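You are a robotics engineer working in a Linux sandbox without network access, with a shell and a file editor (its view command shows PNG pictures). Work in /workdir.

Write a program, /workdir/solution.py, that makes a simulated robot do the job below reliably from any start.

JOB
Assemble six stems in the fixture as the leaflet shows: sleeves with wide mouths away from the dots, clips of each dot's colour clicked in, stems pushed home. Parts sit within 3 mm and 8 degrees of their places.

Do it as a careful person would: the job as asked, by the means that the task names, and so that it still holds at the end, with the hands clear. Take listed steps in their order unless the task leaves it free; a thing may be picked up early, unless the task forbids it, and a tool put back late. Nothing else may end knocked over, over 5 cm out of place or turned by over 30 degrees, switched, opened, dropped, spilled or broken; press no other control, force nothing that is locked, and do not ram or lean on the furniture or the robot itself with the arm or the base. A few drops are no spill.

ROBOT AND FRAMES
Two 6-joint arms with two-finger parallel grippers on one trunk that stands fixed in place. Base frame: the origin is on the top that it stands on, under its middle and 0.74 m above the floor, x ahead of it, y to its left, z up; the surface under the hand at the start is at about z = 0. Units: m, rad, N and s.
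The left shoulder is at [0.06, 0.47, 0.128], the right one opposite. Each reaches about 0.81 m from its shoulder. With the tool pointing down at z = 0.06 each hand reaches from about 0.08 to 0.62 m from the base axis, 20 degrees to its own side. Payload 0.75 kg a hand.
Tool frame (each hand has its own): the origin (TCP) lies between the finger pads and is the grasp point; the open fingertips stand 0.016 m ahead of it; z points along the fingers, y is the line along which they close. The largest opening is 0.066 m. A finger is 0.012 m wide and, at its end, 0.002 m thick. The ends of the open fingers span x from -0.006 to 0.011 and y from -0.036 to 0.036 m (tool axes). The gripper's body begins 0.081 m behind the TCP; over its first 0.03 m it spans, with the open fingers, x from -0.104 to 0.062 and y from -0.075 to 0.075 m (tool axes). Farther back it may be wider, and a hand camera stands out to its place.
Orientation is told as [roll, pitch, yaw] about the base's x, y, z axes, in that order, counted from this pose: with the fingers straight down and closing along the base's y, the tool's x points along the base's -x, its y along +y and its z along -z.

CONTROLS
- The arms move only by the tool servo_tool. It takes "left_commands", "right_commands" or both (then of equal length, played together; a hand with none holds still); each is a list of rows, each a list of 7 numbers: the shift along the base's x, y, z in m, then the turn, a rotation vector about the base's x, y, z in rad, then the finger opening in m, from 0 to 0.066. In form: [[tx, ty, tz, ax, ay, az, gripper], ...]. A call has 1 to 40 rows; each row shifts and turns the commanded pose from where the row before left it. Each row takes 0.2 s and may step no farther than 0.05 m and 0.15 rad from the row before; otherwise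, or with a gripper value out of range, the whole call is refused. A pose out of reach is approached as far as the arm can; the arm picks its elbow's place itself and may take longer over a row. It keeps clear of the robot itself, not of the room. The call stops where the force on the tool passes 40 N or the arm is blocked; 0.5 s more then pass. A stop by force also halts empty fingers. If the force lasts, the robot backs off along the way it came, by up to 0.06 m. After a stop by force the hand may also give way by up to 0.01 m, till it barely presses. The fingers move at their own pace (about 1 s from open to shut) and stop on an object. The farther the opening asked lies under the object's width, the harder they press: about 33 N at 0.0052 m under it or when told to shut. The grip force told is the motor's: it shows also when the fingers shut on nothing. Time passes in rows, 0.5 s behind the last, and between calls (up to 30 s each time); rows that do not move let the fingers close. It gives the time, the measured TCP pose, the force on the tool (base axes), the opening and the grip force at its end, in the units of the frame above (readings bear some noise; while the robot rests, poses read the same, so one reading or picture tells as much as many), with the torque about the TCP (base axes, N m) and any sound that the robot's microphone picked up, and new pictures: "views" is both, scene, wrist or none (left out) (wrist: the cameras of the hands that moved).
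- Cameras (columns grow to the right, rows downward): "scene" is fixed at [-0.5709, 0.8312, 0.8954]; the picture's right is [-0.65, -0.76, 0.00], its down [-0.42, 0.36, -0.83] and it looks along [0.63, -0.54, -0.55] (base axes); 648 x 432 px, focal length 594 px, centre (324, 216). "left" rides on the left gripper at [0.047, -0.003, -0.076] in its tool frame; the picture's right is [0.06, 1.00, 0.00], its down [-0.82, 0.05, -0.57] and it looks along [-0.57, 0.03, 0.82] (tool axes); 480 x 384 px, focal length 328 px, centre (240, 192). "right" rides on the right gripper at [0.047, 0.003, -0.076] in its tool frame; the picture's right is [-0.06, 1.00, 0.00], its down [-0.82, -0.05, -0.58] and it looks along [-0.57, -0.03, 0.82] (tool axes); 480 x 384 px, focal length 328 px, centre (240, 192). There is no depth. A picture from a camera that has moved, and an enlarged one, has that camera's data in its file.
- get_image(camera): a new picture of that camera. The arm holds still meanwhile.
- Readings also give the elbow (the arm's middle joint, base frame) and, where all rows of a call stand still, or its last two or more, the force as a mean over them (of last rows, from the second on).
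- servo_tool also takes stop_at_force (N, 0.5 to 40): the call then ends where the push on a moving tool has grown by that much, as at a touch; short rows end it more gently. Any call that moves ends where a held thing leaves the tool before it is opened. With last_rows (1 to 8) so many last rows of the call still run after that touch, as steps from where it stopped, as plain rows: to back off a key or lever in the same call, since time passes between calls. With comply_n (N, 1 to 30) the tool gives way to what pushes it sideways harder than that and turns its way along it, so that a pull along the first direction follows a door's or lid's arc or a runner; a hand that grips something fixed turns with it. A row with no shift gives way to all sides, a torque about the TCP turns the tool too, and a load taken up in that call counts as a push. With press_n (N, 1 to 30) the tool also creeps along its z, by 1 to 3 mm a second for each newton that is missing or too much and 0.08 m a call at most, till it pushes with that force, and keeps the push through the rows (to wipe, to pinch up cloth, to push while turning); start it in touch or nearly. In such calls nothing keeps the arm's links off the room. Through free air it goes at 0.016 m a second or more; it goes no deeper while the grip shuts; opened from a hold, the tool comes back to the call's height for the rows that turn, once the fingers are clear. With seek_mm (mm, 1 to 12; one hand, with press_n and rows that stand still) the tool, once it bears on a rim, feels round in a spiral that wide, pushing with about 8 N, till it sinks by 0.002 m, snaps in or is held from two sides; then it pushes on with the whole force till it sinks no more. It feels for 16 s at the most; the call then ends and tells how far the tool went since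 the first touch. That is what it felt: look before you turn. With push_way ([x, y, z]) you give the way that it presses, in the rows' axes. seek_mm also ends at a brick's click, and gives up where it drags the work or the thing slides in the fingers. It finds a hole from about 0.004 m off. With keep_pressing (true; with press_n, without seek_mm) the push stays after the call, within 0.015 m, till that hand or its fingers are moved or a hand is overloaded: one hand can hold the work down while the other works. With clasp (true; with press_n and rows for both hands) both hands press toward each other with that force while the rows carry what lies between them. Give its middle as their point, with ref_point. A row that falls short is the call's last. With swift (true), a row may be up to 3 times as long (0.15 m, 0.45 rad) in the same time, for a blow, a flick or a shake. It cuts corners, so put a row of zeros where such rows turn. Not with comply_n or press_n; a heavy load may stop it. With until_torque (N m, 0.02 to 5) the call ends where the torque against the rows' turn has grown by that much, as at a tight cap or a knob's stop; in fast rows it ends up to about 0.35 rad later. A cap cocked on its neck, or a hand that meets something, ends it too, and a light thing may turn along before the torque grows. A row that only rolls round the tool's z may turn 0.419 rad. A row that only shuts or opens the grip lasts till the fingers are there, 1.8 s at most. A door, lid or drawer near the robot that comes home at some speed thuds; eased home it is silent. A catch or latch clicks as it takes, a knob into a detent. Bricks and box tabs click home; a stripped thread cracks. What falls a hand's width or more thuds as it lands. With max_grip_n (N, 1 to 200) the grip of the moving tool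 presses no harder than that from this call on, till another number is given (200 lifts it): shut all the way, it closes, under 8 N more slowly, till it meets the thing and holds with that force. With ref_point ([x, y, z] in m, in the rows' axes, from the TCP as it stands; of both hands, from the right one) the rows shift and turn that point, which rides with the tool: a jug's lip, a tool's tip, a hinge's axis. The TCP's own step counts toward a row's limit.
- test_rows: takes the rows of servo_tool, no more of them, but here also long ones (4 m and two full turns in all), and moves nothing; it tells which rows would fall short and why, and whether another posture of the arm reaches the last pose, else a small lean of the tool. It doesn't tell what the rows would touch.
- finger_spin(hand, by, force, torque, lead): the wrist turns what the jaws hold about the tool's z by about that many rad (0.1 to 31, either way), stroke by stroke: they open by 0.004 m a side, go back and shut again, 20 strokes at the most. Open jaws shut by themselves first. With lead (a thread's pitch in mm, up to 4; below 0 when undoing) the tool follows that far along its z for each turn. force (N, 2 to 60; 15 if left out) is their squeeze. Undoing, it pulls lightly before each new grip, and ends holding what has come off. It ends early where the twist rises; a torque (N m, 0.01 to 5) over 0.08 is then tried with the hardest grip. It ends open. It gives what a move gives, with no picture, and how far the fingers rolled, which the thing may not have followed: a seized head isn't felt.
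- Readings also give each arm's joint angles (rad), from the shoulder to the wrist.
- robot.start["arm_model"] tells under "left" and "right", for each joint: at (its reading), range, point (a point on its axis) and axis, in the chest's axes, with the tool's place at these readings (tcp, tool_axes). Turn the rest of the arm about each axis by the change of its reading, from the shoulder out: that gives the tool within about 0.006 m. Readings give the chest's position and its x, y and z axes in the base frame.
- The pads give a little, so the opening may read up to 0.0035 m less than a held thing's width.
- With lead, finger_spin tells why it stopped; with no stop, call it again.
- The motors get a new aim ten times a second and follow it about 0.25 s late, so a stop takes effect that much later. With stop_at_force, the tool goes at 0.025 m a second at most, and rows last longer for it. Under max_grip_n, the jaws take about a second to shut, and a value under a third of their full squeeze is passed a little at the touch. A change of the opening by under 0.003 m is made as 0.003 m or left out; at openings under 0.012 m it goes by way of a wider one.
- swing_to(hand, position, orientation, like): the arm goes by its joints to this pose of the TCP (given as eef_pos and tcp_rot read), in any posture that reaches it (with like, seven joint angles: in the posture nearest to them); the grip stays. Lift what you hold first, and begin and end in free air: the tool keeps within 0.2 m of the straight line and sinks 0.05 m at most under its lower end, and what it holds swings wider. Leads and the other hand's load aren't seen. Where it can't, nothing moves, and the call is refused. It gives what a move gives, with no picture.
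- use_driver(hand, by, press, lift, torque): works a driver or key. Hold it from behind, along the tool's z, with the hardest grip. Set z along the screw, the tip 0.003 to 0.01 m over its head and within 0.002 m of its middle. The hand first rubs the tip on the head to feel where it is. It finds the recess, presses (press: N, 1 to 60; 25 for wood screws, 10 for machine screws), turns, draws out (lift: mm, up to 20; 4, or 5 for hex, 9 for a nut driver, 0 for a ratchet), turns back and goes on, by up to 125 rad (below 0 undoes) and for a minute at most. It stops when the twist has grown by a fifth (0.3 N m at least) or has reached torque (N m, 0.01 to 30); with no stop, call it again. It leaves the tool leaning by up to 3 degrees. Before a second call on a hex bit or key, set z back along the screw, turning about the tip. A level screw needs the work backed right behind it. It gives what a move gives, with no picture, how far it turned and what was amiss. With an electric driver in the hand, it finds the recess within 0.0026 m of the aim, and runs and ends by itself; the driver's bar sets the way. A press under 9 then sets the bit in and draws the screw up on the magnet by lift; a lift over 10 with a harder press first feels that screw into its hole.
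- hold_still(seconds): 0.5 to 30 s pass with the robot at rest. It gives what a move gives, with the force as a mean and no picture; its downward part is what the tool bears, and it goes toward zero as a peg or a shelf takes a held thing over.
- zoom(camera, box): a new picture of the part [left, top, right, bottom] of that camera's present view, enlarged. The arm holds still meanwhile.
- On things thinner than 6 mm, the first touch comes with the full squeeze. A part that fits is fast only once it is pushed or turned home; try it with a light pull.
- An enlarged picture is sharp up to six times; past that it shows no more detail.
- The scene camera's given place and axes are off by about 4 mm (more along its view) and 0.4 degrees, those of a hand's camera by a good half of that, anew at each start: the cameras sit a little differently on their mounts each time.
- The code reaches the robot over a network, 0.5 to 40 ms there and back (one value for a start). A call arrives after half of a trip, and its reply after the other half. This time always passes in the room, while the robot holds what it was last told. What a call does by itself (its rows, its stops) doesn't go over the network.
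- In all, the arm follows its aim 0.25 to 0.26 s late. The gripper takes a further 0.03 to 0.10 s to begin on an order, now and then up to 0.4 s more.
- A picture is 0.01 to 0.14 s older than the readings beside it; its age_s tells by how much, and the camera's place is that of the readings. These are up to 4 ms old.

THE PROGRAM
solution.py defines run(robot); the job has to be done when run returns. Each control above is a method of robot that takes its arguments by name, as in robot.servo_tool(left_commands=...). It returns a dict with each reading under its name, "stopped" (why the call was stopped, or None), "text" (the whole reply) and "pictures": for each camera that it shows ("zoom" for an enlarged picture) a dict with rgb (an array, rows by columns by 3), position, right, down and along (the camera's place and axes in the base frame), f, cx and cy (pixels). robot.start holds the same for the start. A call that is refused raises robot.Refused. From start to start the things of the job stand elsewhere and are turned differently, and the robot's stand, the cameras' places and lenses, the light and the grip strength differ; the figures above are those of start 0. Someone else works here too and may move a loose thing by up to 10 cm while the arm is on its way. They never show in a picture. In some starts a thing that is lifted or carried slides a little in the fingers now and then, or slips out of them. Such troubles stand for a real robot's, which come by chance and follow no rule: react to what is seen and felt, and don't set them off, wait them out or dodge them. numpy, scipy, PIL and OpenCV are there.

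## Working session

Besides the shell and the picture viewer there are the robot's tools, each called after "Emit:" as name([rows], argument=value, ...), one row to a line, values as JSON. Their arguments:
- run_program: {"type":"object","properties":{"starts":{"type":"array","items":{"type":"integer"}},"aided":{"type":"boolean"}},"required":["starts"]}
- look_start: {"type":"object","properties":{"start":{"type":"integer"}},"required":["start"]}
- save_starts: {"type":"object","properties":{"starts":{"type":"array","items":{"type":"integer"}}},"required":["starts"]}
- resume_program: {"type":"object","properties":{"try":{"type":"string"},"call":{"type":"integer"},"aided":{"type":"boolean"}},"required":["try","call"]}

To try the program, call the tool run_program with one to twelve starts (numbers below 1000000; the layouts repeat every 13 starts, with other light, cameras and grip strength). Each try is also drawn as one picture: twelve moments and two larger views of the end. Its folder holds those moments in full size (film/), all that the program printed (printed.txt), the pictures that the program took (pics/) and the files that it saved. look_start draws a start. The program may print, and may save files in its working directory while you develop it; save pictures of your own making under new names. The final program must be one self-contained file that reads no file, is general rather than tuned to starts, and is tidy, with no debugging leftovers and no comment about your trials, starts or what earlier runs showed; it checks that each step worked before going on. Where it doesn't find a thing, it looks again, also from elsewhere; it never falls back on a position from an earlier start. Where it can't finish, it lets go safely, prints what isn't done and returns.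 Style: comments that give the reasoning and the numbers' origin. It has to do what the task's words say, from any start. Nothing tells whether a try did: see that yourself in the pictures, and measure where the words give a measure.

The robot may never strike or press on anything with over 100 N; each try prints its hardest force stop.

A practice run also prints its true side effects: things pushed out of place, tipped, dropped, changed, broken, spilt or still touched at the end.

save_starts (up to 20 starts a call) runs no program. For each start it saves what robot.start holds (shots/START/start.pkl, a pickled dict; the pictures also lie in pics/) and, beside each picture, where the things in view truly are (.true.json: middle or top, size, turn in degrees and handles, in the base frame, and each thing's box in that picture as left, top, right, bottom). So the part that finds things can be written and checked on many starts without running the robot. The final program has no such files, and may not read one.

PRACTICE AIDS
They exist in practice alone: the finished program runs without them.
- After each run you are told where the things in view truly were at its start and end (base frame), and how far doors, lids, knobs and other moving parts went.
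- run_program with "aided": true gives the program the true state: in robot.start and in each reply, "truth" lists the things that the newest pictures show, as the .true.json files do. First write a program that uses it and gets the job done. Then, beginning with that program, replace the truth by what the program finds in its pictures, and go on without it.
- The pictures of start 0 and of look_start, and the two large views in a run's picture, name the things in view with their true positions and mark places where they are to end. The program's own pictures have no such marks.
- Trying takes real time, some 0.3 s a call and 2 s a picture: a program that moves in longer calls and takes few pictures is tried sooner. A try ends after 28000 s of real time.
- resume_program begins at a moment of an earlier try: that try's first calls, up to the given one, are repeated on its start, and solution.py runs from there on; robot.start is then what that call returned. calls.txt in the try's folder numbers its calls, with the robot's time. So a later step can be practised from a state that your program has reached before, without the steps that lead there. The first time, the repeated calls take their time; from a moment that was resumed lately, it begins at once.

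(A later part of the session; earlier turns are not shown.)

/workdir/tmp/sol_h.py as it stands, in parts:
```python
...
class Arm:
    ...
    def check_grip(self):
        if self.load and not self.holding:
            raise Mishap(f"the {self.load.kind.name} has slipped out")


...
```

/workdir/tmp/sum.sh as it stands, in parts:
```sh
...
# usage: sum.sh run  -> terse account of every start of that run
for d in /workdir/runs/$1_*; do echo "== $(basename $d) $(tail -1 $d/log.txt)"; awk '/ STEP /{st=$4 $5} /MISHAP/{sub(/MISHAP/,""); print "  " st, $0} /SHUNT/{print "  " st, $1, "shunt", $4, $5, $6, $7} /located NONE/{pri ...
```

```bash
cd /workdir; ls runs/060_start229/ | head -30; cat dev/hooks.py | head -150
```

```text
calls.txt
ck
film
film.png
log.txt
o
pics
printed.txt
raw.pkl
scene350.jpg
scene389.jpg
scene443.jpg
scene463.jpg
scene761.jpg
scene763.jpg
scene765.jpg
scene767.jpg
scene769.jpg
scene771.jpg
scene773.jpg
scene775.jpg
scene777.jpg
scene779.jpg
scene781.jpg
scene784.jpg
solution.py
start.pkl

# ============================== development hooks
import pickle, time, sys, os, warnings
warnings.simplefilter('ignore')
np.set_printoptions(suppress=True, linewidth=220, precision=2)
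_log = open('log.txt', 'a', buffering=1)
_raw = open('raw.pkl', 'ab')
DBG = dict(calls=0, pics=0, clock=0, truth=None, save=True)
def log(*a): print(f"[{DBG['calls']} {DBG['clock']:.0f}s]", *a, file=_log)
def fmt(T):
    e = Rotation.from_matrix(T[:3, :3]).as_euler('xyz') / DEG
    return f"({T[0,3]:.1f},{T[1,3]:.1f},{T[2,3]:.1f}|{e[0]:.1f},{e[1]:.1f},{e[2]:.1f})"
def fmh(T): return fmt(T @ pose(DOWN))
class Spy:
    def __init__(s, r): pickle.dump({a: b for a, b in r.start.items() if a != 'pictures'}, open('start.pkl', 'wb')); s.r = r; s.start = r.start; s.Refused = r.Refused
    def __getattr__(s, n):
        f = getattr(s.r, n)
        def g(**k):
            if n == 'servo_tool': flush_pics()
            DBG['calls'] += 1; r = f(**k); DBG['clock'] = r.get('clock', DBG['clock'])
            if r.get('truth'): DBG['truth'] = r['truth']
            if n == 'servo_tool':
                pickle.dump((DBG['calls'], k, {a: b for a, b in r.items() if a not in ('pictures', 'truth', 'text')}), _raw); _raw.flush()
                h = 'left' if 'left_commands' in k else 'right'; rows = np.array(k[h + '_commands'])
                ex = {a: b for a, b in r.items() if not (a.startswith(('left_', 'right_', 'chest', 'stops so', 'stopped in')) or a.endswith('z of') or a in ('clock', 'text', 'pictures', 'truth', 'arm_model') or b is None)}
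                more = [l for l in r['text'].split('\n') if l and not l.startswith(('left', 'right', 'chest', 'clock', 'truth', 'heard', 'stop'))]
                if more: ex['text'] = more
                log(' ', h[0], len(rows), (rows[:, :3].sum(0) * 1000).round(1), f"g{rows[-1,6]*1000:.0f}", {a: b for a, b in k.items() if 'commands' not in a and a != 'views'} or '', '->', (np.array(r[h + '_eef_pos']) * 1000).round(1), 'F', r[h + '_force'], f"w{r[h+'_gripper_width']*1000:.1f}", ex or '')
            return r
        return g
_pinit = Picture.__init__
def _pi(s, data):
    _pinit(s, data); DBG['pics'] += 1; s.n = DBG['calls']; s.data = data; s.ms = []; s.truth = DBG['truth']
Picture.__init__ = _pi
_minit = Match.__init__
NAMES = {id(FIXTURE): 'fix', id(SLEEVE.shape): 'sleeve', id(STEM.shape): 'stem', id(LEAFLET): 'leaf', **{id(k.shape): 'clip' for k in CLIPS.values()}}
def _mi(s, picture, shape, guess, cov, blockers=()):
    t = time.time(); _minit(s, picture, shape, guess, cov, blockers); name = NAMES.get(id(shape), 'other')
    d = twist(inv(guess) @ s.pose); d[3:] /= DEG
    picture.ms.append(dict(name=name, colour=shape.colour, guess=guess, cov=cov, pose=s.pose, score=s.score, merit=s.merit, blockers=[(NAMES.get(id(a)), b) for a, b in blockers], px=s._view(s.pose)[0]))
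    log(f"   match {name} pic{picture.n} score {s.score:.2f} n {s.seen} d {d.round(1)} wh {s.whole:.2f} m {s.merit:.3g} {time.time()-t:.2f}s")
    if picture not in PENDING: PENDING.append(picture)
PENDING = []
def flush_pics():
    while PENDING:
        picture = PENDING.pop()
        if not DBG['save']: continue
        over = cv2.resize(cv2.convertScaleAbs(picture.rgb, alpha=1.35), None, fx=2, fy=2, interpolation=cv2.INTER_CUBIC)
        for m in picture.ms:
            if any(o['name'] == m['name'] and o['merit'] > m['merit'] and norm(o['pose'][:3, 3] - m['pose'][:3, 3]) < 30 for o in picture.ms): continue
            px = m['px']
            for u in ((px[picture.shows(px)] + .5) * 2 - .5).round().astype(int): over[u[1]:u[1] + 2, u[0]:u[0] + 2] = dict(fix=(0, 255, 255), sleeve=(255, 255, 0)).get(m['name'], (255, 255, 255))
        os.makedirs('o', exist_ok=True); cv2.imwrite(f'o/{picture.n}.jpg', over[..., ::-1])
        pickle.dump(dict(data={k: v for k, v in picture.data.items() if k != 'rgb'}, png=cv2.imencode('.png', picture.rgb)[1], free=np.packbits(picture.free), ms=[{k: v for k, v in m.items() if k != 'px'} for m in picture.ms], arm=getattr(picture, 'arm', None), truth=picture.truth), open(f'o/{picture.n}.pkl', 'wb'))
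Match.__init__ = _mi
_apic = Arm.picture
def _ap(s, *a, **k):
    p = _apic(s, *a, **k); p.arm = dict(side=s.side, hand=s.hand, mount=s.mount, q=s.q, width=s.width, base=s.base); return p
Arm.picture = _ap
def snap(arm, name, box=None):
    r = arm.robot.get_image(camera=arm.side) if box is None else arm.robot.zoom(camera=arm.side, box=box)
    cv2.imwrite(name + '.png', list(r['pictures'].values())[0]['rgb'][..., ::-1])
def truth(kind): return [t for t in DBG['truth'] if kind in t['name']]
def brief(kind): return [(t['centre'], t['yaw'], t['tilt'], t['foot_top_z']) for t in truth(kind) if t['centre'][2] > 0.028]
def tpose(t): return shift(*np.array(t['centre']) * 1000) @ turn(z=t['yaw'] * DEG)
GLOB = dict(FIXTURE=FIXTURE, SLEEVE=SLEEVE, STEM=STEM, **{'c' + k: v for k, v in CLIPS.items()})
GLOB.update({f'{k}r{i}': r for k, v in list(GLOB.items()) if k != 'FIXTURE' for i, r in enumerate(v.rests)})
CLS = dict(Bay=Bay, Picture=Picture, Job=Job, Arm=Arm, Planner=Planner, Part=Part, Grasp=Grasp)
def _flat(o, seen):
    for k, v in GLOB.items():
        if o is v: return ('#g', k)
    if isinstance(o, Spy): return ('#r',)
    if isinstance(o, Grasp): return ('#t', [_flat(v, seen) for v in o])
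    if isinstance(o, Picture): return ('#o', 'Picture', id(o), {k: ('#v', getattr(o, k)) for k in ('f', 'centre', 'size')})
    if type(o).__name__ in CLS:
        if id(o) in seen: return ('#ref', id(o))
        seen.add(id(o)); return ('#o', type(o).__name__, id(o), {k: _flat(v, seen) for k, v in o.__dict__.items() if k != 'failures'})
    if isinstance(o, dict): return ('#d', [(_flat(k, seen), _flat(v, seen)) for k, v in o.items()])
    if isinstance(o, (list, tuple)): return ('#l' if isinstance(o, list) else '#u', [_flat(v, seen) for v in o])
    return ('#v', o)
def _unflat(f, robot, seen):
    u = lambda x: _unflat(x, robot, seen); t = f[0]
    if t == '#g': return GLOB[f[1]]
    if t == '#r': return robot
    if t == '#t': return Grasp(*map(u, f[1]))
    if t == '#ref': return seen[f[1]]
    if t == '#o':
        o = seen[f[2]] = CLS[f[1]].__new__(CLS[f[1]]); o.__dict__.update({k: u(v) for k, v in f[3].items()}); return o
    if t == '#d': return {u(k): u(v) for k, v in f[1]}
    if t == '#l': return [u(v) for v in f[1]]
    if t == '#u': return tuple(u(v) for v in f[1])
    return f[1]
def save_job(job, name):
    os.makedirs('ck', exist_ok=True); pickle.dump((_flat(job, set()), DBG['calls']), open(f'ck/{name}.pkl', 'wb')); log('CHECKPOINT', name, DBG['calls'])
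def load_job(robot, f):
    d, DBG['calls'] = pickle.load(open(f, 'rb')); old = _unflat(d, robot, {})
    job = Job(robot); fresh = job.arms; job.__dict__.update(old.__dict__)
    for a, b in zip(job.arms, fresh):
        a.__dict__.update({k: v for k, v in b.__dict__.items() if k not in a.__dict__}); a._note(robot.start)
    for b in job.bays: b.__dict__.update({k: v for k, v in Bay(b.number).__dict__.items() if k not in b.__dict__})
    return job
def wrap(cls, name, before=None, after=None):
    f = getattr(cls, name)
    def g(*a, **k):
        if before: before(*a, **k)
        r = f(*a, **k)
        if after: after(r, *a, **k)
        return r
    setattr(cls, name, g)
T0 = time.time()
def _loc(r, a, p, shape, guesses, *b, **k):
    log('  located', NAMES.get(id(shape)), 'NONE' if r is None else fmt(r), 'hand', fmh(a.hand))
wrap(Arm, 'believe', after=lambda r, a, s: log('  located', 'NONE' if r is None else fmt(r), f'score {s.score:.2f}', 'hand', fmh(a.hand)))
wrap(Arm, 'locate_held', after=lambda r, a, p, shape, guess, *b, **k: log('  held', fmt(pose(DOWN) @ guess), '->', 'NONE' if r is None else fmt(pose(DOWN) @ r)))
wrap(Arm, 'go', after=lambda r, a, h, *b, **k: log('  go', fmh(h), 'off', gap(h, a.hand)[:3].round(1)))
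wrap(Arm, 'lean', after=lambda r, a, e: log('  lean', e.round(0), fmh(a.hand)))
wrap(Arm, 'feel', after=lambda r, a, *b, **k: log('  felt', fmh(a.hand)))
wrap(Job, 'scan', after=lambda r, j, *b: log(' known', [(p.kind.name, p.pose[:2, 3].round().astype(int).tolist(), int(heading(p.ground) / DEG), int(np.arccos(p.rest[2, 2]) / DEG), round(float(p.score), 2)) for p in j.plan.loose]))
wrap(Job, 'prepare', after=lambda r, j: log('PREPARED', ''.join(b.colour[0] for b in j.bays), len(j.plan.loose), fmt(inv(j.arms[0].base)), fmt(inv(j.arms[1].base)), [(p.kind.name[:2], *p.pose[:3, 3].round().astype(int).tolist(), round(float(p.score), 2)) for p in j.plan.loose]))
wrap(Job, 'choose', after=lambda r, j, *b: log(' CHOSE', r and (r[0].kind.name, fmt(r[0].pose), r[2].side, round(float(r[1].cost), 1), fmh(r[1].hand), 'square' if r[1].square else 'SHUNT')))
def _att(j, step, bay, *b):
    (step in bay.lacks()) and save_job(j, f'{step.split()[-1]}{bay.number}'); (step in bay.lacks()) and log('STEP', step, bay.number, f'real {time.time()-T0:.0f}s')
wrap(Job, 'attempt', before=_att)
_merr = Mishap.__init__
def _mm(s, *a): _merr(s, *a); log('MISHAP', *a); DBG['mishap'] = True
Mishap.__init__ = _mm
def allthings(robot):
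    r = robot.get_image(camera='scene'); cv2.imwrite(f"scene{DBG['calls']}.jpg", r['pictures']['scene']['rgb'][..., ::-1])
    return [(''.join(w[:3] for w in t['name'].split()[-2:]), [int(round(v * 1000)) for v in t['centre']], t['yaw'], t['tilt']) for t in r.get('truth') or []]
def _rec(j, *b):
    import traceback; e = sys._getframe(2).f_locals.get('mishap')
    if e is not None and not isinstance(e, Mishap): log('MISHAP ERROR', ''.join(traceback.format_exception(e))[-900:])
    if DBG['truth']: log('TRUTH', allthings(j.busy.robot))
wrap(Job, 'recover', before=_rec)
wrap(Job, 'run', after=lambda r, j: DBG['truth'] and log('FINAL', allthings(j.busy.robot)))
def _chk(r, j, a, p, bay):
    if DBG['truth']: log('  TRUE', [(t['name'].split()[-1], [int(round(v * 1000)) for v in t['centre']], t['yaw'], t['tilt']) for t in DBG['truth'] if t['centre'][2] > 0.028 and abs(t['centre'][0] * 1000 - apply(inv(a.base), (bay.x, 0, 0))[0]) < 24])
wrap(Job, 'check_sleeve', after=_chk)
_run = run
def run(robot):
    try: main(Spy(robot))
    finally: flush_pics(); log('END', f'real {time.time()-T0:.0f}s')
main = _run
```

```bash
cd /workdir; python3 - <<'E'
import cv2,numpy as np
a=cv2.imread('runs/060_start229/scene463.jpg'); b=cv2.imread('runs/060_start229/scene784.jpg')
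c=cv2.imread('runs/060_start229/o/466.jpg'); d=cv2.imread('runs/060_start229/o/468.jpg')
print([None if x is None else x.shape for x in (a,b,c,d)])
import glob; print(sorted(glob.glob('runs/060_start229/o/46*.jpg')))
E
sed -n 2091p runs/060_start229/log.txt | cut -c1-1200; sed -n 2092,2197p runs/060_start229/log.txt | grep match | awk '{print $3,$4,$5,$6,$7,$8,$9}' | sort | uniq -c | sort -k4,4 -k6,6nr | head -30
```

```text
[(432, 648, 3), (432, 648, 3), None, (768, 960, 3)]
['runs/060_start229/o/468.jpg']
[463 815s] TRUTH [('gresle', [244, 2, 43], -90.0, 0), ('oraste', [63, 258, 6], 161.0, 1), ('gresle', [339, 2, 43], -90.0, 0), ('oraste', [483, 341, 6], 94.0, 1), ('gresle', [195, 1, 43], -90.0, 0), ('oraste', [258, 307, 6], 86.0, 1), ('gresle', [291, 2, 43], -90.0, 0), ('oraste', [352, 381, 6], -80.0, 1), ('gresle', [387, 2, 43], -90.0, 0), ('oraste', [194, -31, 40], -90.0, 0), ('gresle', [435, 2, 43], -90.0, 0), ('oraste', [421, 288, 6], -90.0, 1), ('redcli', [195, -2, 55], -88.0, 0), ('blucli', [210, -274, 20], -87.0, 0), ('grecli', [317, 2, 18], 71.0, 90), ('blucli', [244, -1, 55], -90.0, 0)]
      1 match fix pic468 score 0.87 n 643
      1 match clip pic468 score 0.00 n 104
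      1 match clip pic468 score 0.00 n 109
      1 match clip pic468 score 0.00 n 110
      1 match clip pic468 score 0.00 n 113
      1 match clip pic468 score 0.00 n 67
      1 match clip pic468 score 0.00 n 75
      1 match clip pic468 score 0.00 n 83
      1 match clip pic468 score 0.00 n 88
      1 match clip pic468 score 0.00 n 92
      1 match clip pic468 score 0.00 n 95
      1 match clip pic468 score 0.00 n 97
      1 match clip pic468 score 0.00 n 99
      2 match clip pic468 score 0.00 n 100
      2 match clip pic468 score 0.00 n 74
      2 match clip pic468 score 0.00 n 85
      2 match clip pic468 score 0.00 n 86
      2 match clip pic468 score 0.00 n 87
      2 match clip pic468 score 0.00 n 91
      3 match clip pic468 score 0.00 n 81
      3 match clip pic468 score 0.00 n 89
      3 match clip pic468 score 0.00 n 90
      3 match clip pic468 score 0.00 n 94
      4 match clip pic468 score 0.00 n 111
     56 match clip pic468 score 0.00 n 0[ WARN:0@0.012] global loadsave.cpp:275 findDecoder imread_('runs/060_start229/o/466.jpg'): can't open/read file: check file path/integrity
```

View /workdir/runs/060_start229/o/468.jpg

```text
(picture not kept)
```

```bash
cd /workdir; cat dev/p3_shapes.py; cat dev/p5_plan.py
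```

```text
# ----------------------------------------------------------------------------- the things
# All sizes are the things' own, measured in close-up pictures. The world is the fixture's
# frame: origin on the table under its middle, x along the row of bays, the dots towards -y.

PITCH = 48.0                                # from bay to bay
PLATE, BEAM, POSTS = 12.0, 29.6, 45.4       # heights of the fixture's three levels
DOT_Y, DOT_RADIUS = -72.0, 8.4
SLEEVE_AXIS = 12.5                          # above whatever a sleeve lies on
STEM_AXIS, CLIP_MIDDLE = 5.5, 3.5           # likewise
SEAT = 42.5                                 # height of a seated sleeve's axis
POCKET = 3.0                                # the pocket's middle, along the sleeve
BOARD, RAIL = 8.5, 16.5                     # the rack: a board, and on it the rail where the clips wait


def bay_x(bay):
    return PITCH * (bay - 2.5)


def fixture_shape():
    shape = Shape()
    shape.box((-149.5, -99.3, 0), (149.5, 67.6, PLATE))
    shape.chain([(-149.5, -99.3, PLATE), (149.5, -99.3, PLATE), (149.5, 67.6, PLATE), (-149.5, 67.6, PLATE)],
                [50, 30, 50, 30])
    for x in map(bay_x, range(6)):
        shape.arc(np.array([x, DOT_Y, PLATE]), *np.eye(3)[:2], DOT_RADIUS, 16)
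        shape.box((x - 7.9, -56, PLATE), (x + 7.9, 56, BEAM))
        for sx in (-1, 1):
            shape.line((x + sx * 7.9, -40.15, BEAM), (x + sx * 7.9, 40.15, BEAM), 16)
            for sy in (-1, 1):
                def at(across, along, z):
                    return x + sx * across, sy * along, z
                # A block under each end of the beam carries two L-shaped posts.
                shape.box(at(0, 40.15, PLATE), at(19.4, 56, BEAM))
                shape.box(at(15.15, 40.15, PLATE), at(19.4, 56, POSTS))
                shape.box(at(11.95, 51.7, PLATE), at(19.4, 56, POSTS))
                outline = [(19.4, 56), (11.95, 56), (11.95, 51.7), (15.15, 51.7), (15.15, 40.15), (19.4, 40.15)]
                shape.chain([at(a, b, POSTS) for a, b in outline], [3, 1, 1, 4, 1, 6])
                shape.chain([at(0, 56, PLATE), at(19.4, 56, PLATE), at(19.4, 56, POSTS)], [4, 6])
                shape.chain([at(7.9, 40.15, PLATE), at(19.4, 40.15, PLATE), at(19.4, 40.15, POSTS)], [2, 6])
                shape.chain([at(0, 56, BEAM), at(11.95, 56, BEAM), at(11.95, 56, POSTS)], [3, 3])
                shape.line(at(7.9, 40.15, BEAM), at(15.15, 40.15, BEAM), 2)
    return shape


def sleeve_shape():
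    """x runs from the wide mouth to the narrow one, and the clip's pocket faces up."""
    shape = Shape("grey", 44)
    wide, waist, narrow, rib = 13.4, 11.65, 11.95, 13.4
    back, front, floor, rails = -6.5, 12.4, 8.7, 10.85      # the pocket
    for end, radius, mouth in ((-1, wide, 9.5), (1, narrow, 8.0)):
        shape.tube(end * 51, radius - 1.3, end * 49.7, radius, 1)
        shape.ring(end * 49.7, radius, 24)
        shape.ring(end * 51, radius - 1.3, 24)
        shape.ring(end * 51, mouth, 20)
    shape.tube(-49.7, wide, -11.15, wide, 14)
    shape.tube(-11.15, waist, back, waist, 2)
    shape.tube(front, waist, 24, waist, 0)
    shape.tube(24, narrow, 49.7, narrow, 10)
    shape.ring(-11.15, wide, 30)
    shape.ring(-11.15, waist, 24)
    for a, b in ((14.55, 17.1), (21.3, 23.95)):
        shape.tube(a, rib, b, rib, 0)
        shape.ring(a, rib, 28)
        shape.ring(b, rib, 28)
    shape.box((back, -8, -8), (front, 8, floor))
    for x in (back, front):
        shape.ring(x, waist, 6, 30)
        shape.line((x, -6.4, floor), (x, 6.4, floor), 5)
    for s in (-1, 1):
        for a, b in ((-13.9, -11.3), (14.55, 17.1), (21.3, 23.95)):     # lugs at the sides
            shape.box((a, 0, -3.3), (b, s * 16.55, 3.3))
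            for z in (-3.3, 3.3):
                shape.chain([(a, s * 13, z), (a, s * 16.55, z), (b, s * 16.55, z), (b, s * 13, z)], [2, 2, 2])
            for x in (a, b):
                shape.line((x, s * 16.55, 3.3), (x, s * 16.55, -3.3), 2)
        shape.box((back, s * 6.4, 0), (front, s * 8.2, rails))
        shape.chain([(back, s * 6.4, rails), (front, s * 6.4, rails), (front, s * 8.2, rails), (back, s * 8.2, rails)],
                    [8, 1, 8, 1])
        shape.line((back, s * 6.4, floor), (front, s * 6.4, floor), 6)
    return shape


def stem_shape():
    """x runs from the forked head to the tip; the fork's slot is upright."""
    shape = Shape("orange", 90)
    profile = [(108, 2.7), (106, 4.5), (-68.8, 4.5), (-72.3, 7.0), (-75.9, 5.8), (-85.0, 5.8)]
    for a, b, count in zip(profile, profile[1:], (2, 45, 2, 2, 4)):
        shape.tube(*a, *b, count)
    # The long sides say nothing about where the stem ends, so the few edges across it count more.
    shape.ring(108, 2.7, 30)
    shape.ring(106, 4.5, 50)
    shape.ring(-72.3, 7.0, 16, 90)
    for a, b, y0, y1, z, counts in ((-85.0, -92.9, -8.2, 8.2, 5.0, [2, 6, 2, 6]),       # the collar
                                    (-92.9, -108, 2.9, 7.25, 4.8, [5, 2, 5]),           # the prongs
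                                    (-92.9, -108, -2.9, -7.25, 4.8, [5, 2, 5])):
        shape.box((a, y0, -z), (b, y1, z))
        for s in (-1, 1):
            shape.chain([(a, y0, s * z), (b, y0, s * z), (b, y1, s * z), (a, y1, s * z)], counts)
        for y in (y0, y1):
            shape.line((b, y, -z), (b, y, z), 3)
    return shape


def clip_shape(colour):
    """Two rails with a back wall and a floor; the roller sits between them at +x."""
    shape = Shape(colour)
    x, y, z, inner, back, roller = 8.5, 5.4, 3.5, 3.7, -5.4, 1.6
    shape.box((-x, -y, -z), (back, y, z))
    shape.box((-x, -y, -z), (roller, y, -1.5))
    shape.box((roller, -y, -1), (7, y, 1))
    shape.line((back, -inner, z), (back, inner, z), 5)
    shape.line((7, -inner, 0), (7, inner, 0), 4)
    for level_z in (1, -z):
        shape.line((roller, -inner, level_z), (roller, inner, level_z), 5)
    for s in (-1, 1):
        shape.box((-x, s * inner, -z), (x, s * y, z))
        shape.line((-x, -y, s * z), (-x, y, s * z), 7)
        shape.chain([(-x, s * y, z), (-x, s * y, -z), (x, s * y, -z), (x, s * y, z)], [4, 10, 4, 10])
        shape.chain([(roller, s * inner, -z), (x, s * inner, -z), (x, s * inner, z), (back, s * inner, z)], [4, 4, 8])
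        shape.face((0, s, 0), ((-7, -3.5, 0, 3.5, 7), [s * y], (-2, 0, 2), 0))
    rails, between = ((-7, -2.5, 2.5, 7), (-4.5, 4.5)), (-2, 0, 2)
    shape.face((0, 0, 1), (*rails, [z], 0), ([-7.2], between, [z], 0), ((-3.5, -2, -0.5), between, [2], -0.55),
               ((3.3, 4.8), (-1.8, 1.8), [2.3], -0.05))
    shape.face((0, 0, -1), (*rails, [-z], 0), ((-7, -4.5, -2, 0), between, [-z], 0), ((3.8, 5.3), (-1.8, 1.8), [-2], -0.2))
    shape.face((-1, 0, 0), ([-x], (-3.5, 0, 3.5), between, 0))
    shape.face((1, 0, 0), ([x], (-4.5, 4.5), between, 0), ([7], (-1.8, 1.8), (-1, 1), -0.1))
    return shape


def rack_shape():
    shape = Shape()
    for x, y, z in ((115, 25, BOARD - 0.5), (110, 4, RAIL - 0.5)):
        shape.box((-x, -y, -20), (x, y, z))
        shape.chain([(-x, -y, z), (x, -y, z), (x, y, z), (-x, y, z)], [30, y // 2 + 1] * 2)
    return shape


def leaflet_shape():
    """The origin is the middle of its foot; it leans back by 30 degrees."""
    shape = Shape()
    shape.chain([(0, 210, 0), (151, 210, 263), (151, -210, 263), (0, -210, 0)], [40] * 4)
    return shape


def finger_shape(opening):
    """The fingers' sharp outlines in the hand's frame."""
    shape = Shape()
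    for s in (-1, 1):
        y = opening / 2
        shape.chain([(-22.97, s * (y + 5.03), -50), (-4.97, s * y, 0), (4.97, s * y, 0), (4.97, s * (y + 1.78), 0),
                     (9.92, s * (y + 13), -25)], [25, 10, 2, 16])
    return shape


def finger_shadows(opening):
    """Two polygons in the hand's frame that cover all that the camera sees of the fingers."""
    outline = np.array([(-30, 7, -70), (-5, 0, 0), (5, 0, 0), (5, 1.8, 0), (14, 21, -44), (15, 70, -44), (-30, 70, -70)])
    return [(outline + (0, opening / 2, 0)) * (1, s, 1) for s in (-1, 1)]


FIXTURE, RACK, LEAFLET = fixture_shape(), rack_shape(), leaflet_shape()


# ----------------------------------------------------------------------------- planning

CRUISE = 90.0       # fingertips in transit: 30 mm over the filled fixture, for load and sag
OWN_SIDE = 590.0    # the table's half width; a wall or other furniture stands beyond
FAR_SIDE = 320.0    # the other arm waits beyond this

# The outside of the hand is a cross: the fingers' rail, a bracket ahead and the camera behind.
BODY = np.array([(x, y, z) for x in (-30, 25) for y in (-75, -38, 0, 38, 75) for z in (-90, -115)]
                + [(x, y, z) for x, z in ((-108, -105), (-108, -150), (-70, -105), (58, -97)) for y in (-24, 24)]
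                + [(x, y, z) for x in (-30, 30) for y in (-35, 35) for z in (-180, -235)], float)


class Kind(namedtuple("Kind", "name shape length width rests opening gripped depth spots ends pitches spare_spots slants")):
    """The size is that of a part's patch of colour, `rests` are the poses in which it can lie on
    a floor (upright first), `gripped` is what the fingers read on it. They take it at one of the
    `spots` along it, their lowest corner `depth` under its axis, at one of the `pitches`. Just
    to move it, any of the `spare_spots` and `slants` (roll and skew, either way) will do."""

    def fits(self, width):
        return abs(width - self.gripped) < 2


# The hand's pose is in the part's `frame`. Only a square grasp serves for fitting.
Grasp = namedtuple("Grasp", "cost hand opening square")
NO_GRASP = Grasp(np.inf, None, None, False)


def rests(*poses):
    return [shift(z=height) @ turn(z=yaw * DEG) @ turn(roll * DEG, pitch * DEG) for height, roll, pitch, yaw in poses]


# A sleeve is taken between its lugs. It can also lie on a lug, or on its pocket.
SLEEVE = Kind("sleeve", sleeve_shape(), 96, 20,
              rests((SLEEVE_AXIS, 0, 0, 0), (SLEEVE_AXIS, 180, 0, 0),
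                    *((z, s * roll, 0, 0) for z, roll in ((13.2, 42), (17, 90), (13.2, 138)) for s in (-1, 1))),
              42, 28.1, 6.0, (1.6,), (0, 180), (0, -8, 8, -16, 16, -23, 23, -30, 30), (1.6, -34, 41),
              ((0, 0), (10, 0), (18, 0), (36, 0), (45, 0), (0, 25), (10, 25)))
# A clip is taken as low as the pocket's rails allow. It can lie on any of its sides.
CLIPS = {colour: Kind(colour + " clip", clip_shape(colour), 16, 10,
                      rests((CLIP_MIDDLE, 0, 0, 0), (4, 180, 0, 0), (5.4, 90, 0, 0), (5.4, -90, 0, 0), (8.5, 0, -90, 0), (8.5, 0, 90, 0)),
                      24, 10.3, 2.0, (0,), (0, 180), SLEEVE.pitches, (0,), ((0, 0), (10, 0), (20, 0), (0, 90)))
         for colour in ("red", "green", "blue")}
# A stem is taken behind its middle, leaning back, so that the camera sees the tip ahead.
STEM = Kind("stem", stem_shape(), 210, 7, rests((STEM_AXIS, 0, 0, 0)),
            26, 8.0, 4.0, (-50, -30, -12), (0,), (-12, -18, -9, -6, -24), (-12, -55, 35, 85), ((0, 0), (10, 0), (20, 0)))

# The normals of the flats that the pads line up with: every 45 degrees round a part, and its ends.
FLATS = np.array([(0, np.cos(a), np.sin(a)) for a in np.arange(8) * 45 * DEG] + [(1, 0, 0), (-1, 0, 0)])


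class Part:
    """A part rests on a level floor at this height, or, if that is None, is perched anyhow."""

    def __init__(self, kind, place, floor=None, score=1.0):
        self.kind, self.floor, self.score = kind, floor, score
        self.handled = False
        self.put(place)

    def put(self, place):
        self.rest = max(self.kind.rests, key=lambda rest: round(rest[2, :3] @ place[2, :3], 6))
        self.ground = level(place @ inv(self.rest), self.floor)
        self.pose = place if self.floor is None else self.ground @ self.rest
        # Grasps are planned in a level frame at its middle, but follow a long perched part's slant.
        self.frame = pose(self.ground[:3, :3], self.pose[:3, 3])
        if self.floor is None and not self.small and place[2, 2] > np.cos(35 * DEG):
            self.rest, self.frame = self.kind.rests[0], place

    @property
    def upright(self):
        return self.rest is self.kind.rests[0]

    @property
    def small(self):
        return self.kind.length < 30

    @property
    def block(self):
        half = np.array([self.kind.length / 2 + 3, 0.7 * self.kind.width, 0.65 * self.kind.width])
        return self.pose, -half, half


def fingers(opening):
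    """Points on the outside of the fingers, in the hand's frame."""
    outline = ((-5, 1.8, 0), (5, 1.8, 0), (-9, 4, -12), (7, 7, -12), (10, 13, -25), (14, 21, -44), (-23, 5, -50))
    return np.array([(x, s * (opening / 2 + y), z) for x, y, z in outline for s in (-1, 1)])


def clearance(points, blocks):
    """How far each point is from the nearest of these blocks: (pose, low corner, high corner)."""
    gaps = [np.full(len(points), np.inf)]
    for place, low, high in blocks:
        p = apply(inv(place), points)
        gaps.append(np.maximum(low - p, p - high).max(1))
    return np.min(gaps, 0)


def raised(hand, z):
    """The hand drawn back along its fingers up to this height."""
    return hand @ shift(z=max(z - hand[2, 3], 0) / hand[2, 2])


def grasp_pose(spot, end, pitch, depth, roll=0):
    """The hand in the part's frame. The fingertips are 10 mm wide, so a corner dips with
    pitch; they are set so that the slanting pads stay centred on the spot."""
    slant = np.sin(pitch * DEG)
    return (shift(spot) @ turn(x=roll * DEG) @ turn(z=end * DEG)
            @ hand_pose(-(2 + 1.5 * depth) * slant, 0, 5 * abs(slant) - depth, 0, pitch * DEG))


def pinched(held):
    """Where a part ends up in the hand's frame once the pads have closed on it."""
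    flat = FLATS[np.argmax(FLATS @ held[1, :3])]
    axis = np.cross(flat, held[1, :3])
    spot = shift(inv(held)[0, 3])
    held = held @ spot @ turn(*axis * np.arcsin(norm(axis)) / (norm(axis) + 1e-9))
    return shift(y=-held[1, 3]) @ held @ inv(spot)


def landing(kind, held):
    """The most upright rest in which a part held like this can be laid down with level
    jaws (off slanting ones it rolls), and with the hand's body off the table."""
    def merit(rest):
        hand = rest @ inv(held)
        return rest[2, 2] - 10 * max(abs(hand[2, 1]) - 0.3, 0) - max(10 - apply(hand, BODY)[:, 2].min(), 0) / 5
    return max(kind.rests, key=merit)


def makeshifts(kind):
    """Grasps that will do to move a part: anywhere along it, slanting, or shallow."""
    grasps = []
    slants = {(a * roll, b * skew) for roll, skew in kind.slants for a, b in product((-1, 1), repeat=2)}
    for spot, end, pitch, (roll, skew), loss in product(kind.spare_spots, (0, 180), (0, -15, 15, -30, 28, -45),
                                                        sorted(slants), (0, 0.1, 0.2, 0.3, 0.37)):
        # Slanting pads lever a clip about more readily than a long part.
        cost = abs(spot) / 25 + abs(pitch) / 12 + abs(roll) / (3 if kind.length < 30 else 6) + abs(skew) / 8 + 20 * loss
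        # Rolled, the lower finger is in the way of going deep, the more so the wider they open.
        grasps.append(Grasp(cost, grasp_pose(spot, end + skew, pitch, kind.depth - loss * kind.width, roll),
                            (kind.gripped + 8 if roll else kind.opening) + min(abs(skew) / 3, 9), False))
    return grasps


def lug_grasps(part):
    """Far behind an arm's swing a sleeve is reached only with the hand nearly level, and then no
    finger gets under it. But the pair of lugs on its near side can be pinched lengthwise."""
    lugs = apply(inv(part.frame) @ part.pose, [(19.25, side * 14.5, 0) for side in (-1, 1)])
    return [Grasp(2 - pitch / 8 + abs(skew) / 3, hand_pose(x, y, z - 2, (skew - np.sign(y) * 90) * DEG, pitch * DEG), 24, False)
            for (x, y, z), pitch, skew in product(lugs, (-42, -48, -54, -58), (0, -12, 12))
            if part.kind is SLEEVE and abs(y) > 9 and z > -1]


def rightings(part):
    """Grasps after which a tumbled part can be laid down more upright than it is."""
    if part.small:
        # The hand's body lets it pitch from -52 to 38 degrees: just a quarter turn. The
        # clip's closed sides are a better hold than its ends.
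        hands = [turn(z=end * DEG) @ hand_pose(pitch=pitch * DEG) @ shift(z=-1.2) for end in range(0, 360, 90) for pitch in (-52, 38)]
        grasps = [Grasp(2 * abs(hand[:3, 1] @ part.rest[:3, 0]), hand, 28, False) for hand in hands]
    else:
        # From 33 degrees the pads turn a sleeve on to its next flat.
        grasps = [Grasp(abs(pitch) / 12, grasp_pose(1.6, end, pitch, 2, roll), 36, False)
                  for end in (0, 180) for pitch in (0, -15, 15) for roll in (-33, 33)]
    return [grasp for grasp in grasps
            if landing(part.kind, pinched(inv(part.frame @ grasp.hand) @ part.pose))[2, 2] > part.rest[2, 2] + 0.1]


class Planner:
    """Chooses grasps, viewpoints and routes that the arms can reach without touching anything."""

    def __init__(self, arms):
        self.arms = arms
        # Upright cylinders in the base frame (centre, radius, top): the mast, which leans back,
        # and the arms' feet, with the margin that the controls keep round them, and turrets.
        self.columns = [((x, 0), radius, top) for x, radius, top in ((-10, 50, 65), (-10, 34, 135), (-25, 30, 250), (-70, 50, 2000))]
        self.columns += [(arm.pivots[0, :2], radius, top) for arm in arms for radius, top in ((116, 76), (55, 170))]
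        self.room = []                      # blocks: the leaflet and the wall
        self.bench, self.rack = [], []      # the fixture and the clips' rack, where the fingers work
        self.loose = []                     # parts seen lying about

    def distances(self, arm, points, bench=True):
        """How far each of these points in the world is from the nearest fixed thing."""
        p, outwards = apply(inv(arm.base), points), points[:, 1] * np.sign(arm.pivots[0, 1])
        gaps = [OWN_SIDE - outwards, FAR_SIDE + outwards, clearance(points, self.room + (self.bench + self.rack if bench else []))]
        gaps += [np.maximum(np.hypot(*(p[:, :2] - centre).T) - radius, p[:, 2] - top) for centre, radius, top in self.columns]
        return np.min(gaps, 0)

    def neighbours(self, part):
        return self.bench + self.rack + [other.block for other in self.loose if other is not part]

    def strain(self, arm, hand, q, load=(), working=False):
        """A cost for one pose: 0 if easy, growing near obstacles and the ends of the joints'
        ranges, infinite if unsafe. `load` holds points of a carried part in the hand's frame."""
        if q is None or not SWING[0] < q[0] < SWING[1] or not 0.5 < q[2] < 2.8 or abs(q[5]) > 2.93 or arm.cramped(q):
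            return np.inf
        body, tips = apply(hand, BODY), apply(hand, np.vstack([fingers(44), *load]))
        room = min(self.distances(arm, body).min(), body[:, 2].min() - 4,
                   clearance(body, [part.block for part in self.loose]).min(),
                   self.distances(arm, tips, not working).min(),
                   (self.distances(arm, arm.forearm(q)) - GIRTH).min())
        if room < 6:
            return np.inf
        return (max(0, 25 - room) / 5 + 60 * max(0, q[0] - SWING[1] + 0.06) + 35 * max(0, 1.0 - q[2]) ** 2
                + 5 * max(0, abs(q[5]) - 2.6))

    def cost(self, arm, hands, working=True):
        """The worst strain among these poses. What has failed before had better be done otherwise."""
        worst = 0.0
        for hand in hands:
            failures = sum(near(hand, bad, spread(40, 40, 100, 5, 5, 15)) for bad in arm.bad_poses)
            worst = max(worst, self.strain(arm, hand, arm.joints_for(hand), working=working) + 3 * failures)
            if worst == np.inf:
                break
        return worst

    def easiest(self, arm, hands):
        """The first of these poses that is easy, else the least hard."""
        return min(hands, key=lambda hand: max(self.cost(arm, [hand]), 3))

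    def above(self, arm, hand):
        """Where the approach to this pose begins. That is at cruising height, but lower
        where the arm would be at full stretch or would lean back against the wall."""
        heights = [z for z in (55, 72, CRUISE) if z > hand[2, 3] + 28] or [max(hand[2, 3], CRUISE)]
        costs = [self.cost(arm, [raised(hand, z)], False) + (CRUISE - z) / 12 for z in heights]
        return raised(hand, heights[np.argmin(costs)])

    def approach(self, arm, hand):
        """The cost of coming down to this pose."""
        if self.cost(arm, [hand]) == np.inf:
            return np.inf
        over = self.above(arm, hand)
        return self.cost(arm, [hand, over]) + (CRUISE - over[2, 3]) / 12

    def holds(self, kind, places):
        """For each arm, the square grasps with which it can hold a part at all these places and
        see its front end (25 of the 30 degrees in view), each with what it costs more than its best."""
        holds = {}
        for arm in self.arms:
            grasps = []
            for spot, end, pitch in product(kind.spots, kind.ends, kind.pitches):
                hand = grasp_pose(spot, end, pitch, kind.depth)
                tip = apply(inv(hand @ arm.mount), (kind.length / 2 * np.cos(end * DEG), 0, 0))
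                if tip[1] < tip[2] * np.tan(25 * DEG):
                    cost = (abs(pitch - kind.pitches[0]) + abs(spot - kind.spots[0])) / 8
                    grasps.append(Grasp(cost + self.cost(arm, [place @ hand for place in places]), hand, kind.opening, True))
            least = min(grasp.cost for grasp in grasps)
            holds[arm] = [grasp._replace(cost=grasp.cost - least) for grasp in grasps if grasp.cost < np.inf]
        return holds

    def grasp(self, part, grasps, limit=np.inf):
        """The best of these grasps (listed by arm) for a part as it lies, and its arm."""
        best, chosen = NO_GRASP, None
        for grasp, arm in sorted(((grasp, arm) for arm in grasps for grasp in grasps[arm]), key=lambda pair: pair[0].cost):
            if grasp.cost >= min(best.cost, limit):
                break
            hand = part.frame @ grasp.hand
            # The fingers come down wide open, so that the camera sees past them, until 30 mm short.
            tips = apply(hand, np.vstack([fingers(opening) - (0, 0, back) for opening, back in ((grasp.opening, 0), (grasp.opening, 12), (66, 30))]))
            if part.floor is None or (tips[:, 2].min() > part.floor - 1 and clearance(tips, self.neighbours(part)).min() > 1.8):
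                cost = grasp.cost + self.approach(arm, hand)
                if cost < min(best.cost, limit):
                    best, chosen = grasp._replace(cost=cost), arm
        return best, chosen

    def useful_grasp(self, part, holds, limit):
        """One of the holds for an upright part, else a grasp that rights it."""
        if part.upright:
            return self.grasp(part, holds, limit)
        return self.grasp(part, dict.fromkeys(self.arms, rightings(part) if part.floor is not None else []), limit + 3)

    def handy_spot(self, arm, holds):
        """The arm's load as it would lie in the nearest free place where it can be put down and
        (unless `holds` is None) taken up again with ease. None if there is none."""
        kind = arm.load.kind
        rest = landing(kind, arm.held)
        here = level(arm.hand @ arm.held @ inv(rest), 0)
        outline = list(product(np.linspace(-0.55, 0.55, 12) * kind.length, (-kind.width, 0, kind.width), [0]))
        moves = product(range(-420, 421, 35), range(-420, 421, 35), range(-150, 181, 30))
        for x, y, yaw in sorted(moves, key=lambda move: np.hypot(move[0], move[1]) + abs(move[2])):
            part = Part(kind, shift(x, y) @ here @ turn(z=yaw * DEG) @ rest, 0)
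            points, hand = apply(part.frame, outline), part.pose @ inv(arm.held)
            if (min(self.distances(arm, points).min(), clearance(points, self.neighbours(part)).min()) > 20
                    and clearance(apply(hand, fingers(kind.opening)), self.neighbours(part)).min() > 5
                    and apply(inv(arm.base), points)[:, 0].min() > 0 and self.approach(arm, hand) < 6
                    and (holds is None or self.useful_grasp(part, holds, 3)[1])):
                return part
        return None

    def viewpoint(self, arm, point, distance, yaws=range(0, 360, 30)):
        """A hand pose from which the camera looks at this point, as steeply as may be, or None."""
        best = (np.inf, None)
        for pitch in (15, 0, -15):
            for yaw in yaws:
                hand = hand_pose(0, 0, 0, yaw * DEG, pitch * DEG)
                hand = shift(*(point - apply(hand @ arm.mount, (0, 0, distance)))) @ hand
                q = arm.joints_for(hand)
                cost = self.strain(arm, hand, q)
                if cost < np.inf:
                    best = min(best, (cost + (15 - pitch) / 10 + norm(q - arm.q) / 2, hand), key=lambda item: item[0])
        return best[1]

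    def route(self, arm, goal):
        """Hand poses that lead to a goal in free air: up if need be, then straight across if
        that is free, else by way of one pose in the open in front of the arm's base."""
        load = []
        if arm.load:
            kind = arm.load.kind
            ends = product(np.linspace(-0.53, 0.53, 7) * kind.length, (-0.7 * kind.width, 0.7 * kind.width), [-0.6 * kind.width])
            load = [apply(arm.held, list(ends))]
        start = arm.hand
        if start[2, 3] < 50 or self.strain(arm, start, arm.q, load) == np.inf:
            start = self.above(arm, start)

        def free(a, b):
            return all(q is not None and (self.strain(arm, hand, q, load) < np.inf or norm(gap(hand, goal)[:3]) < 1)
                       for hand, q in arm.along(a, b))

        if free(start, goal):
            return [start, goal]
        inward = -np.sign(arm.pivots[0, 1])
        vias = [arm.base @ shift(*arm.pivots[0, :2]) @ turn(z=inward * swing * DEG) @ hand_pose(radius, 0, z, yaw * DEG)
                for swing, radius, z, yaw in product((15, 35, 55, 70), (260, 340, 420), (CRUISE, 180), range(-150, 151, 50))]
        vias.sort(key=lambda via: sum(norm(d[:3]) + 60 * norm(d[3:]) for d in (gap(start, via), gap(via, goal))))
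        for via in vias:
            if self.strain(arm, via, arm.joints_for(via), load) < np.inf and free(start, via) and free(via, goal):
                return [start, via, goal]
        raise Mishap(f"the {arm.side} arm finds no free way")
```

```bash
cd /workdir; ls -d runs/* | awk -F_ '{print $1}' | uniq -c | awk '$1>3{printf "%s:%s ",$2,$1}'; echo; for f in runs/0[3-6]*/printed.txt; do s=$(grep -c "slipped" $f); if [ $s -gt 0 ]; then echo "$f $(grep slipped $f | sed 's/Bay //;s/ has slipped out//;s/the //' | tr '\n' ' ') => $(grep -E "^All six|^Not done" $f | cut -c1-40)"; fi; done | sed 's#runs/##;s#/printed.txt##' | tail -50
```

```text
runs/034:4 runs/035:4 runs/036:4 runs/039:4 runs/040:5 runs/042:6 runs/043:12 runs/045:12 runs/049:12 runs/054:12 runs/056:12 runs/058:6 runs/059:4 runs/060:12 
034_start1 3: green clip.  => Not done: bay 5 can't be finished.
042_start107 6: stem.  => All six stems are assembled.
043_start120 6: sleeve.  => All six stems are assembled.
043_start123 1: sleeve.  => All six stems are assembled.
045_start126 4: stem.  => All six stems are assembled.
045_start133 6: red clip.  => Not done: the stem in bay 2, the stem in
045_start137 3: stem.  => All six stems are assembled.
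054_start160 1: stem. 6: sleeve. 6: sleeve.  => All six stems are assembled.
056_start209 5: stem.  => All six stems are assembled.
056_start212 6: sleeve.  => All six stems are assembled.
056_start219 3: sleeve. 6: red clip.  => All six stems are assembled.
060_start221 3: sleeve.  => All six stems are assembled.
060_start222 2: blue clip.  => All six stems are assembled.
060_start229 2: blue clip. 3: green clip.  => Not done: the last check in bay 1, the s
```

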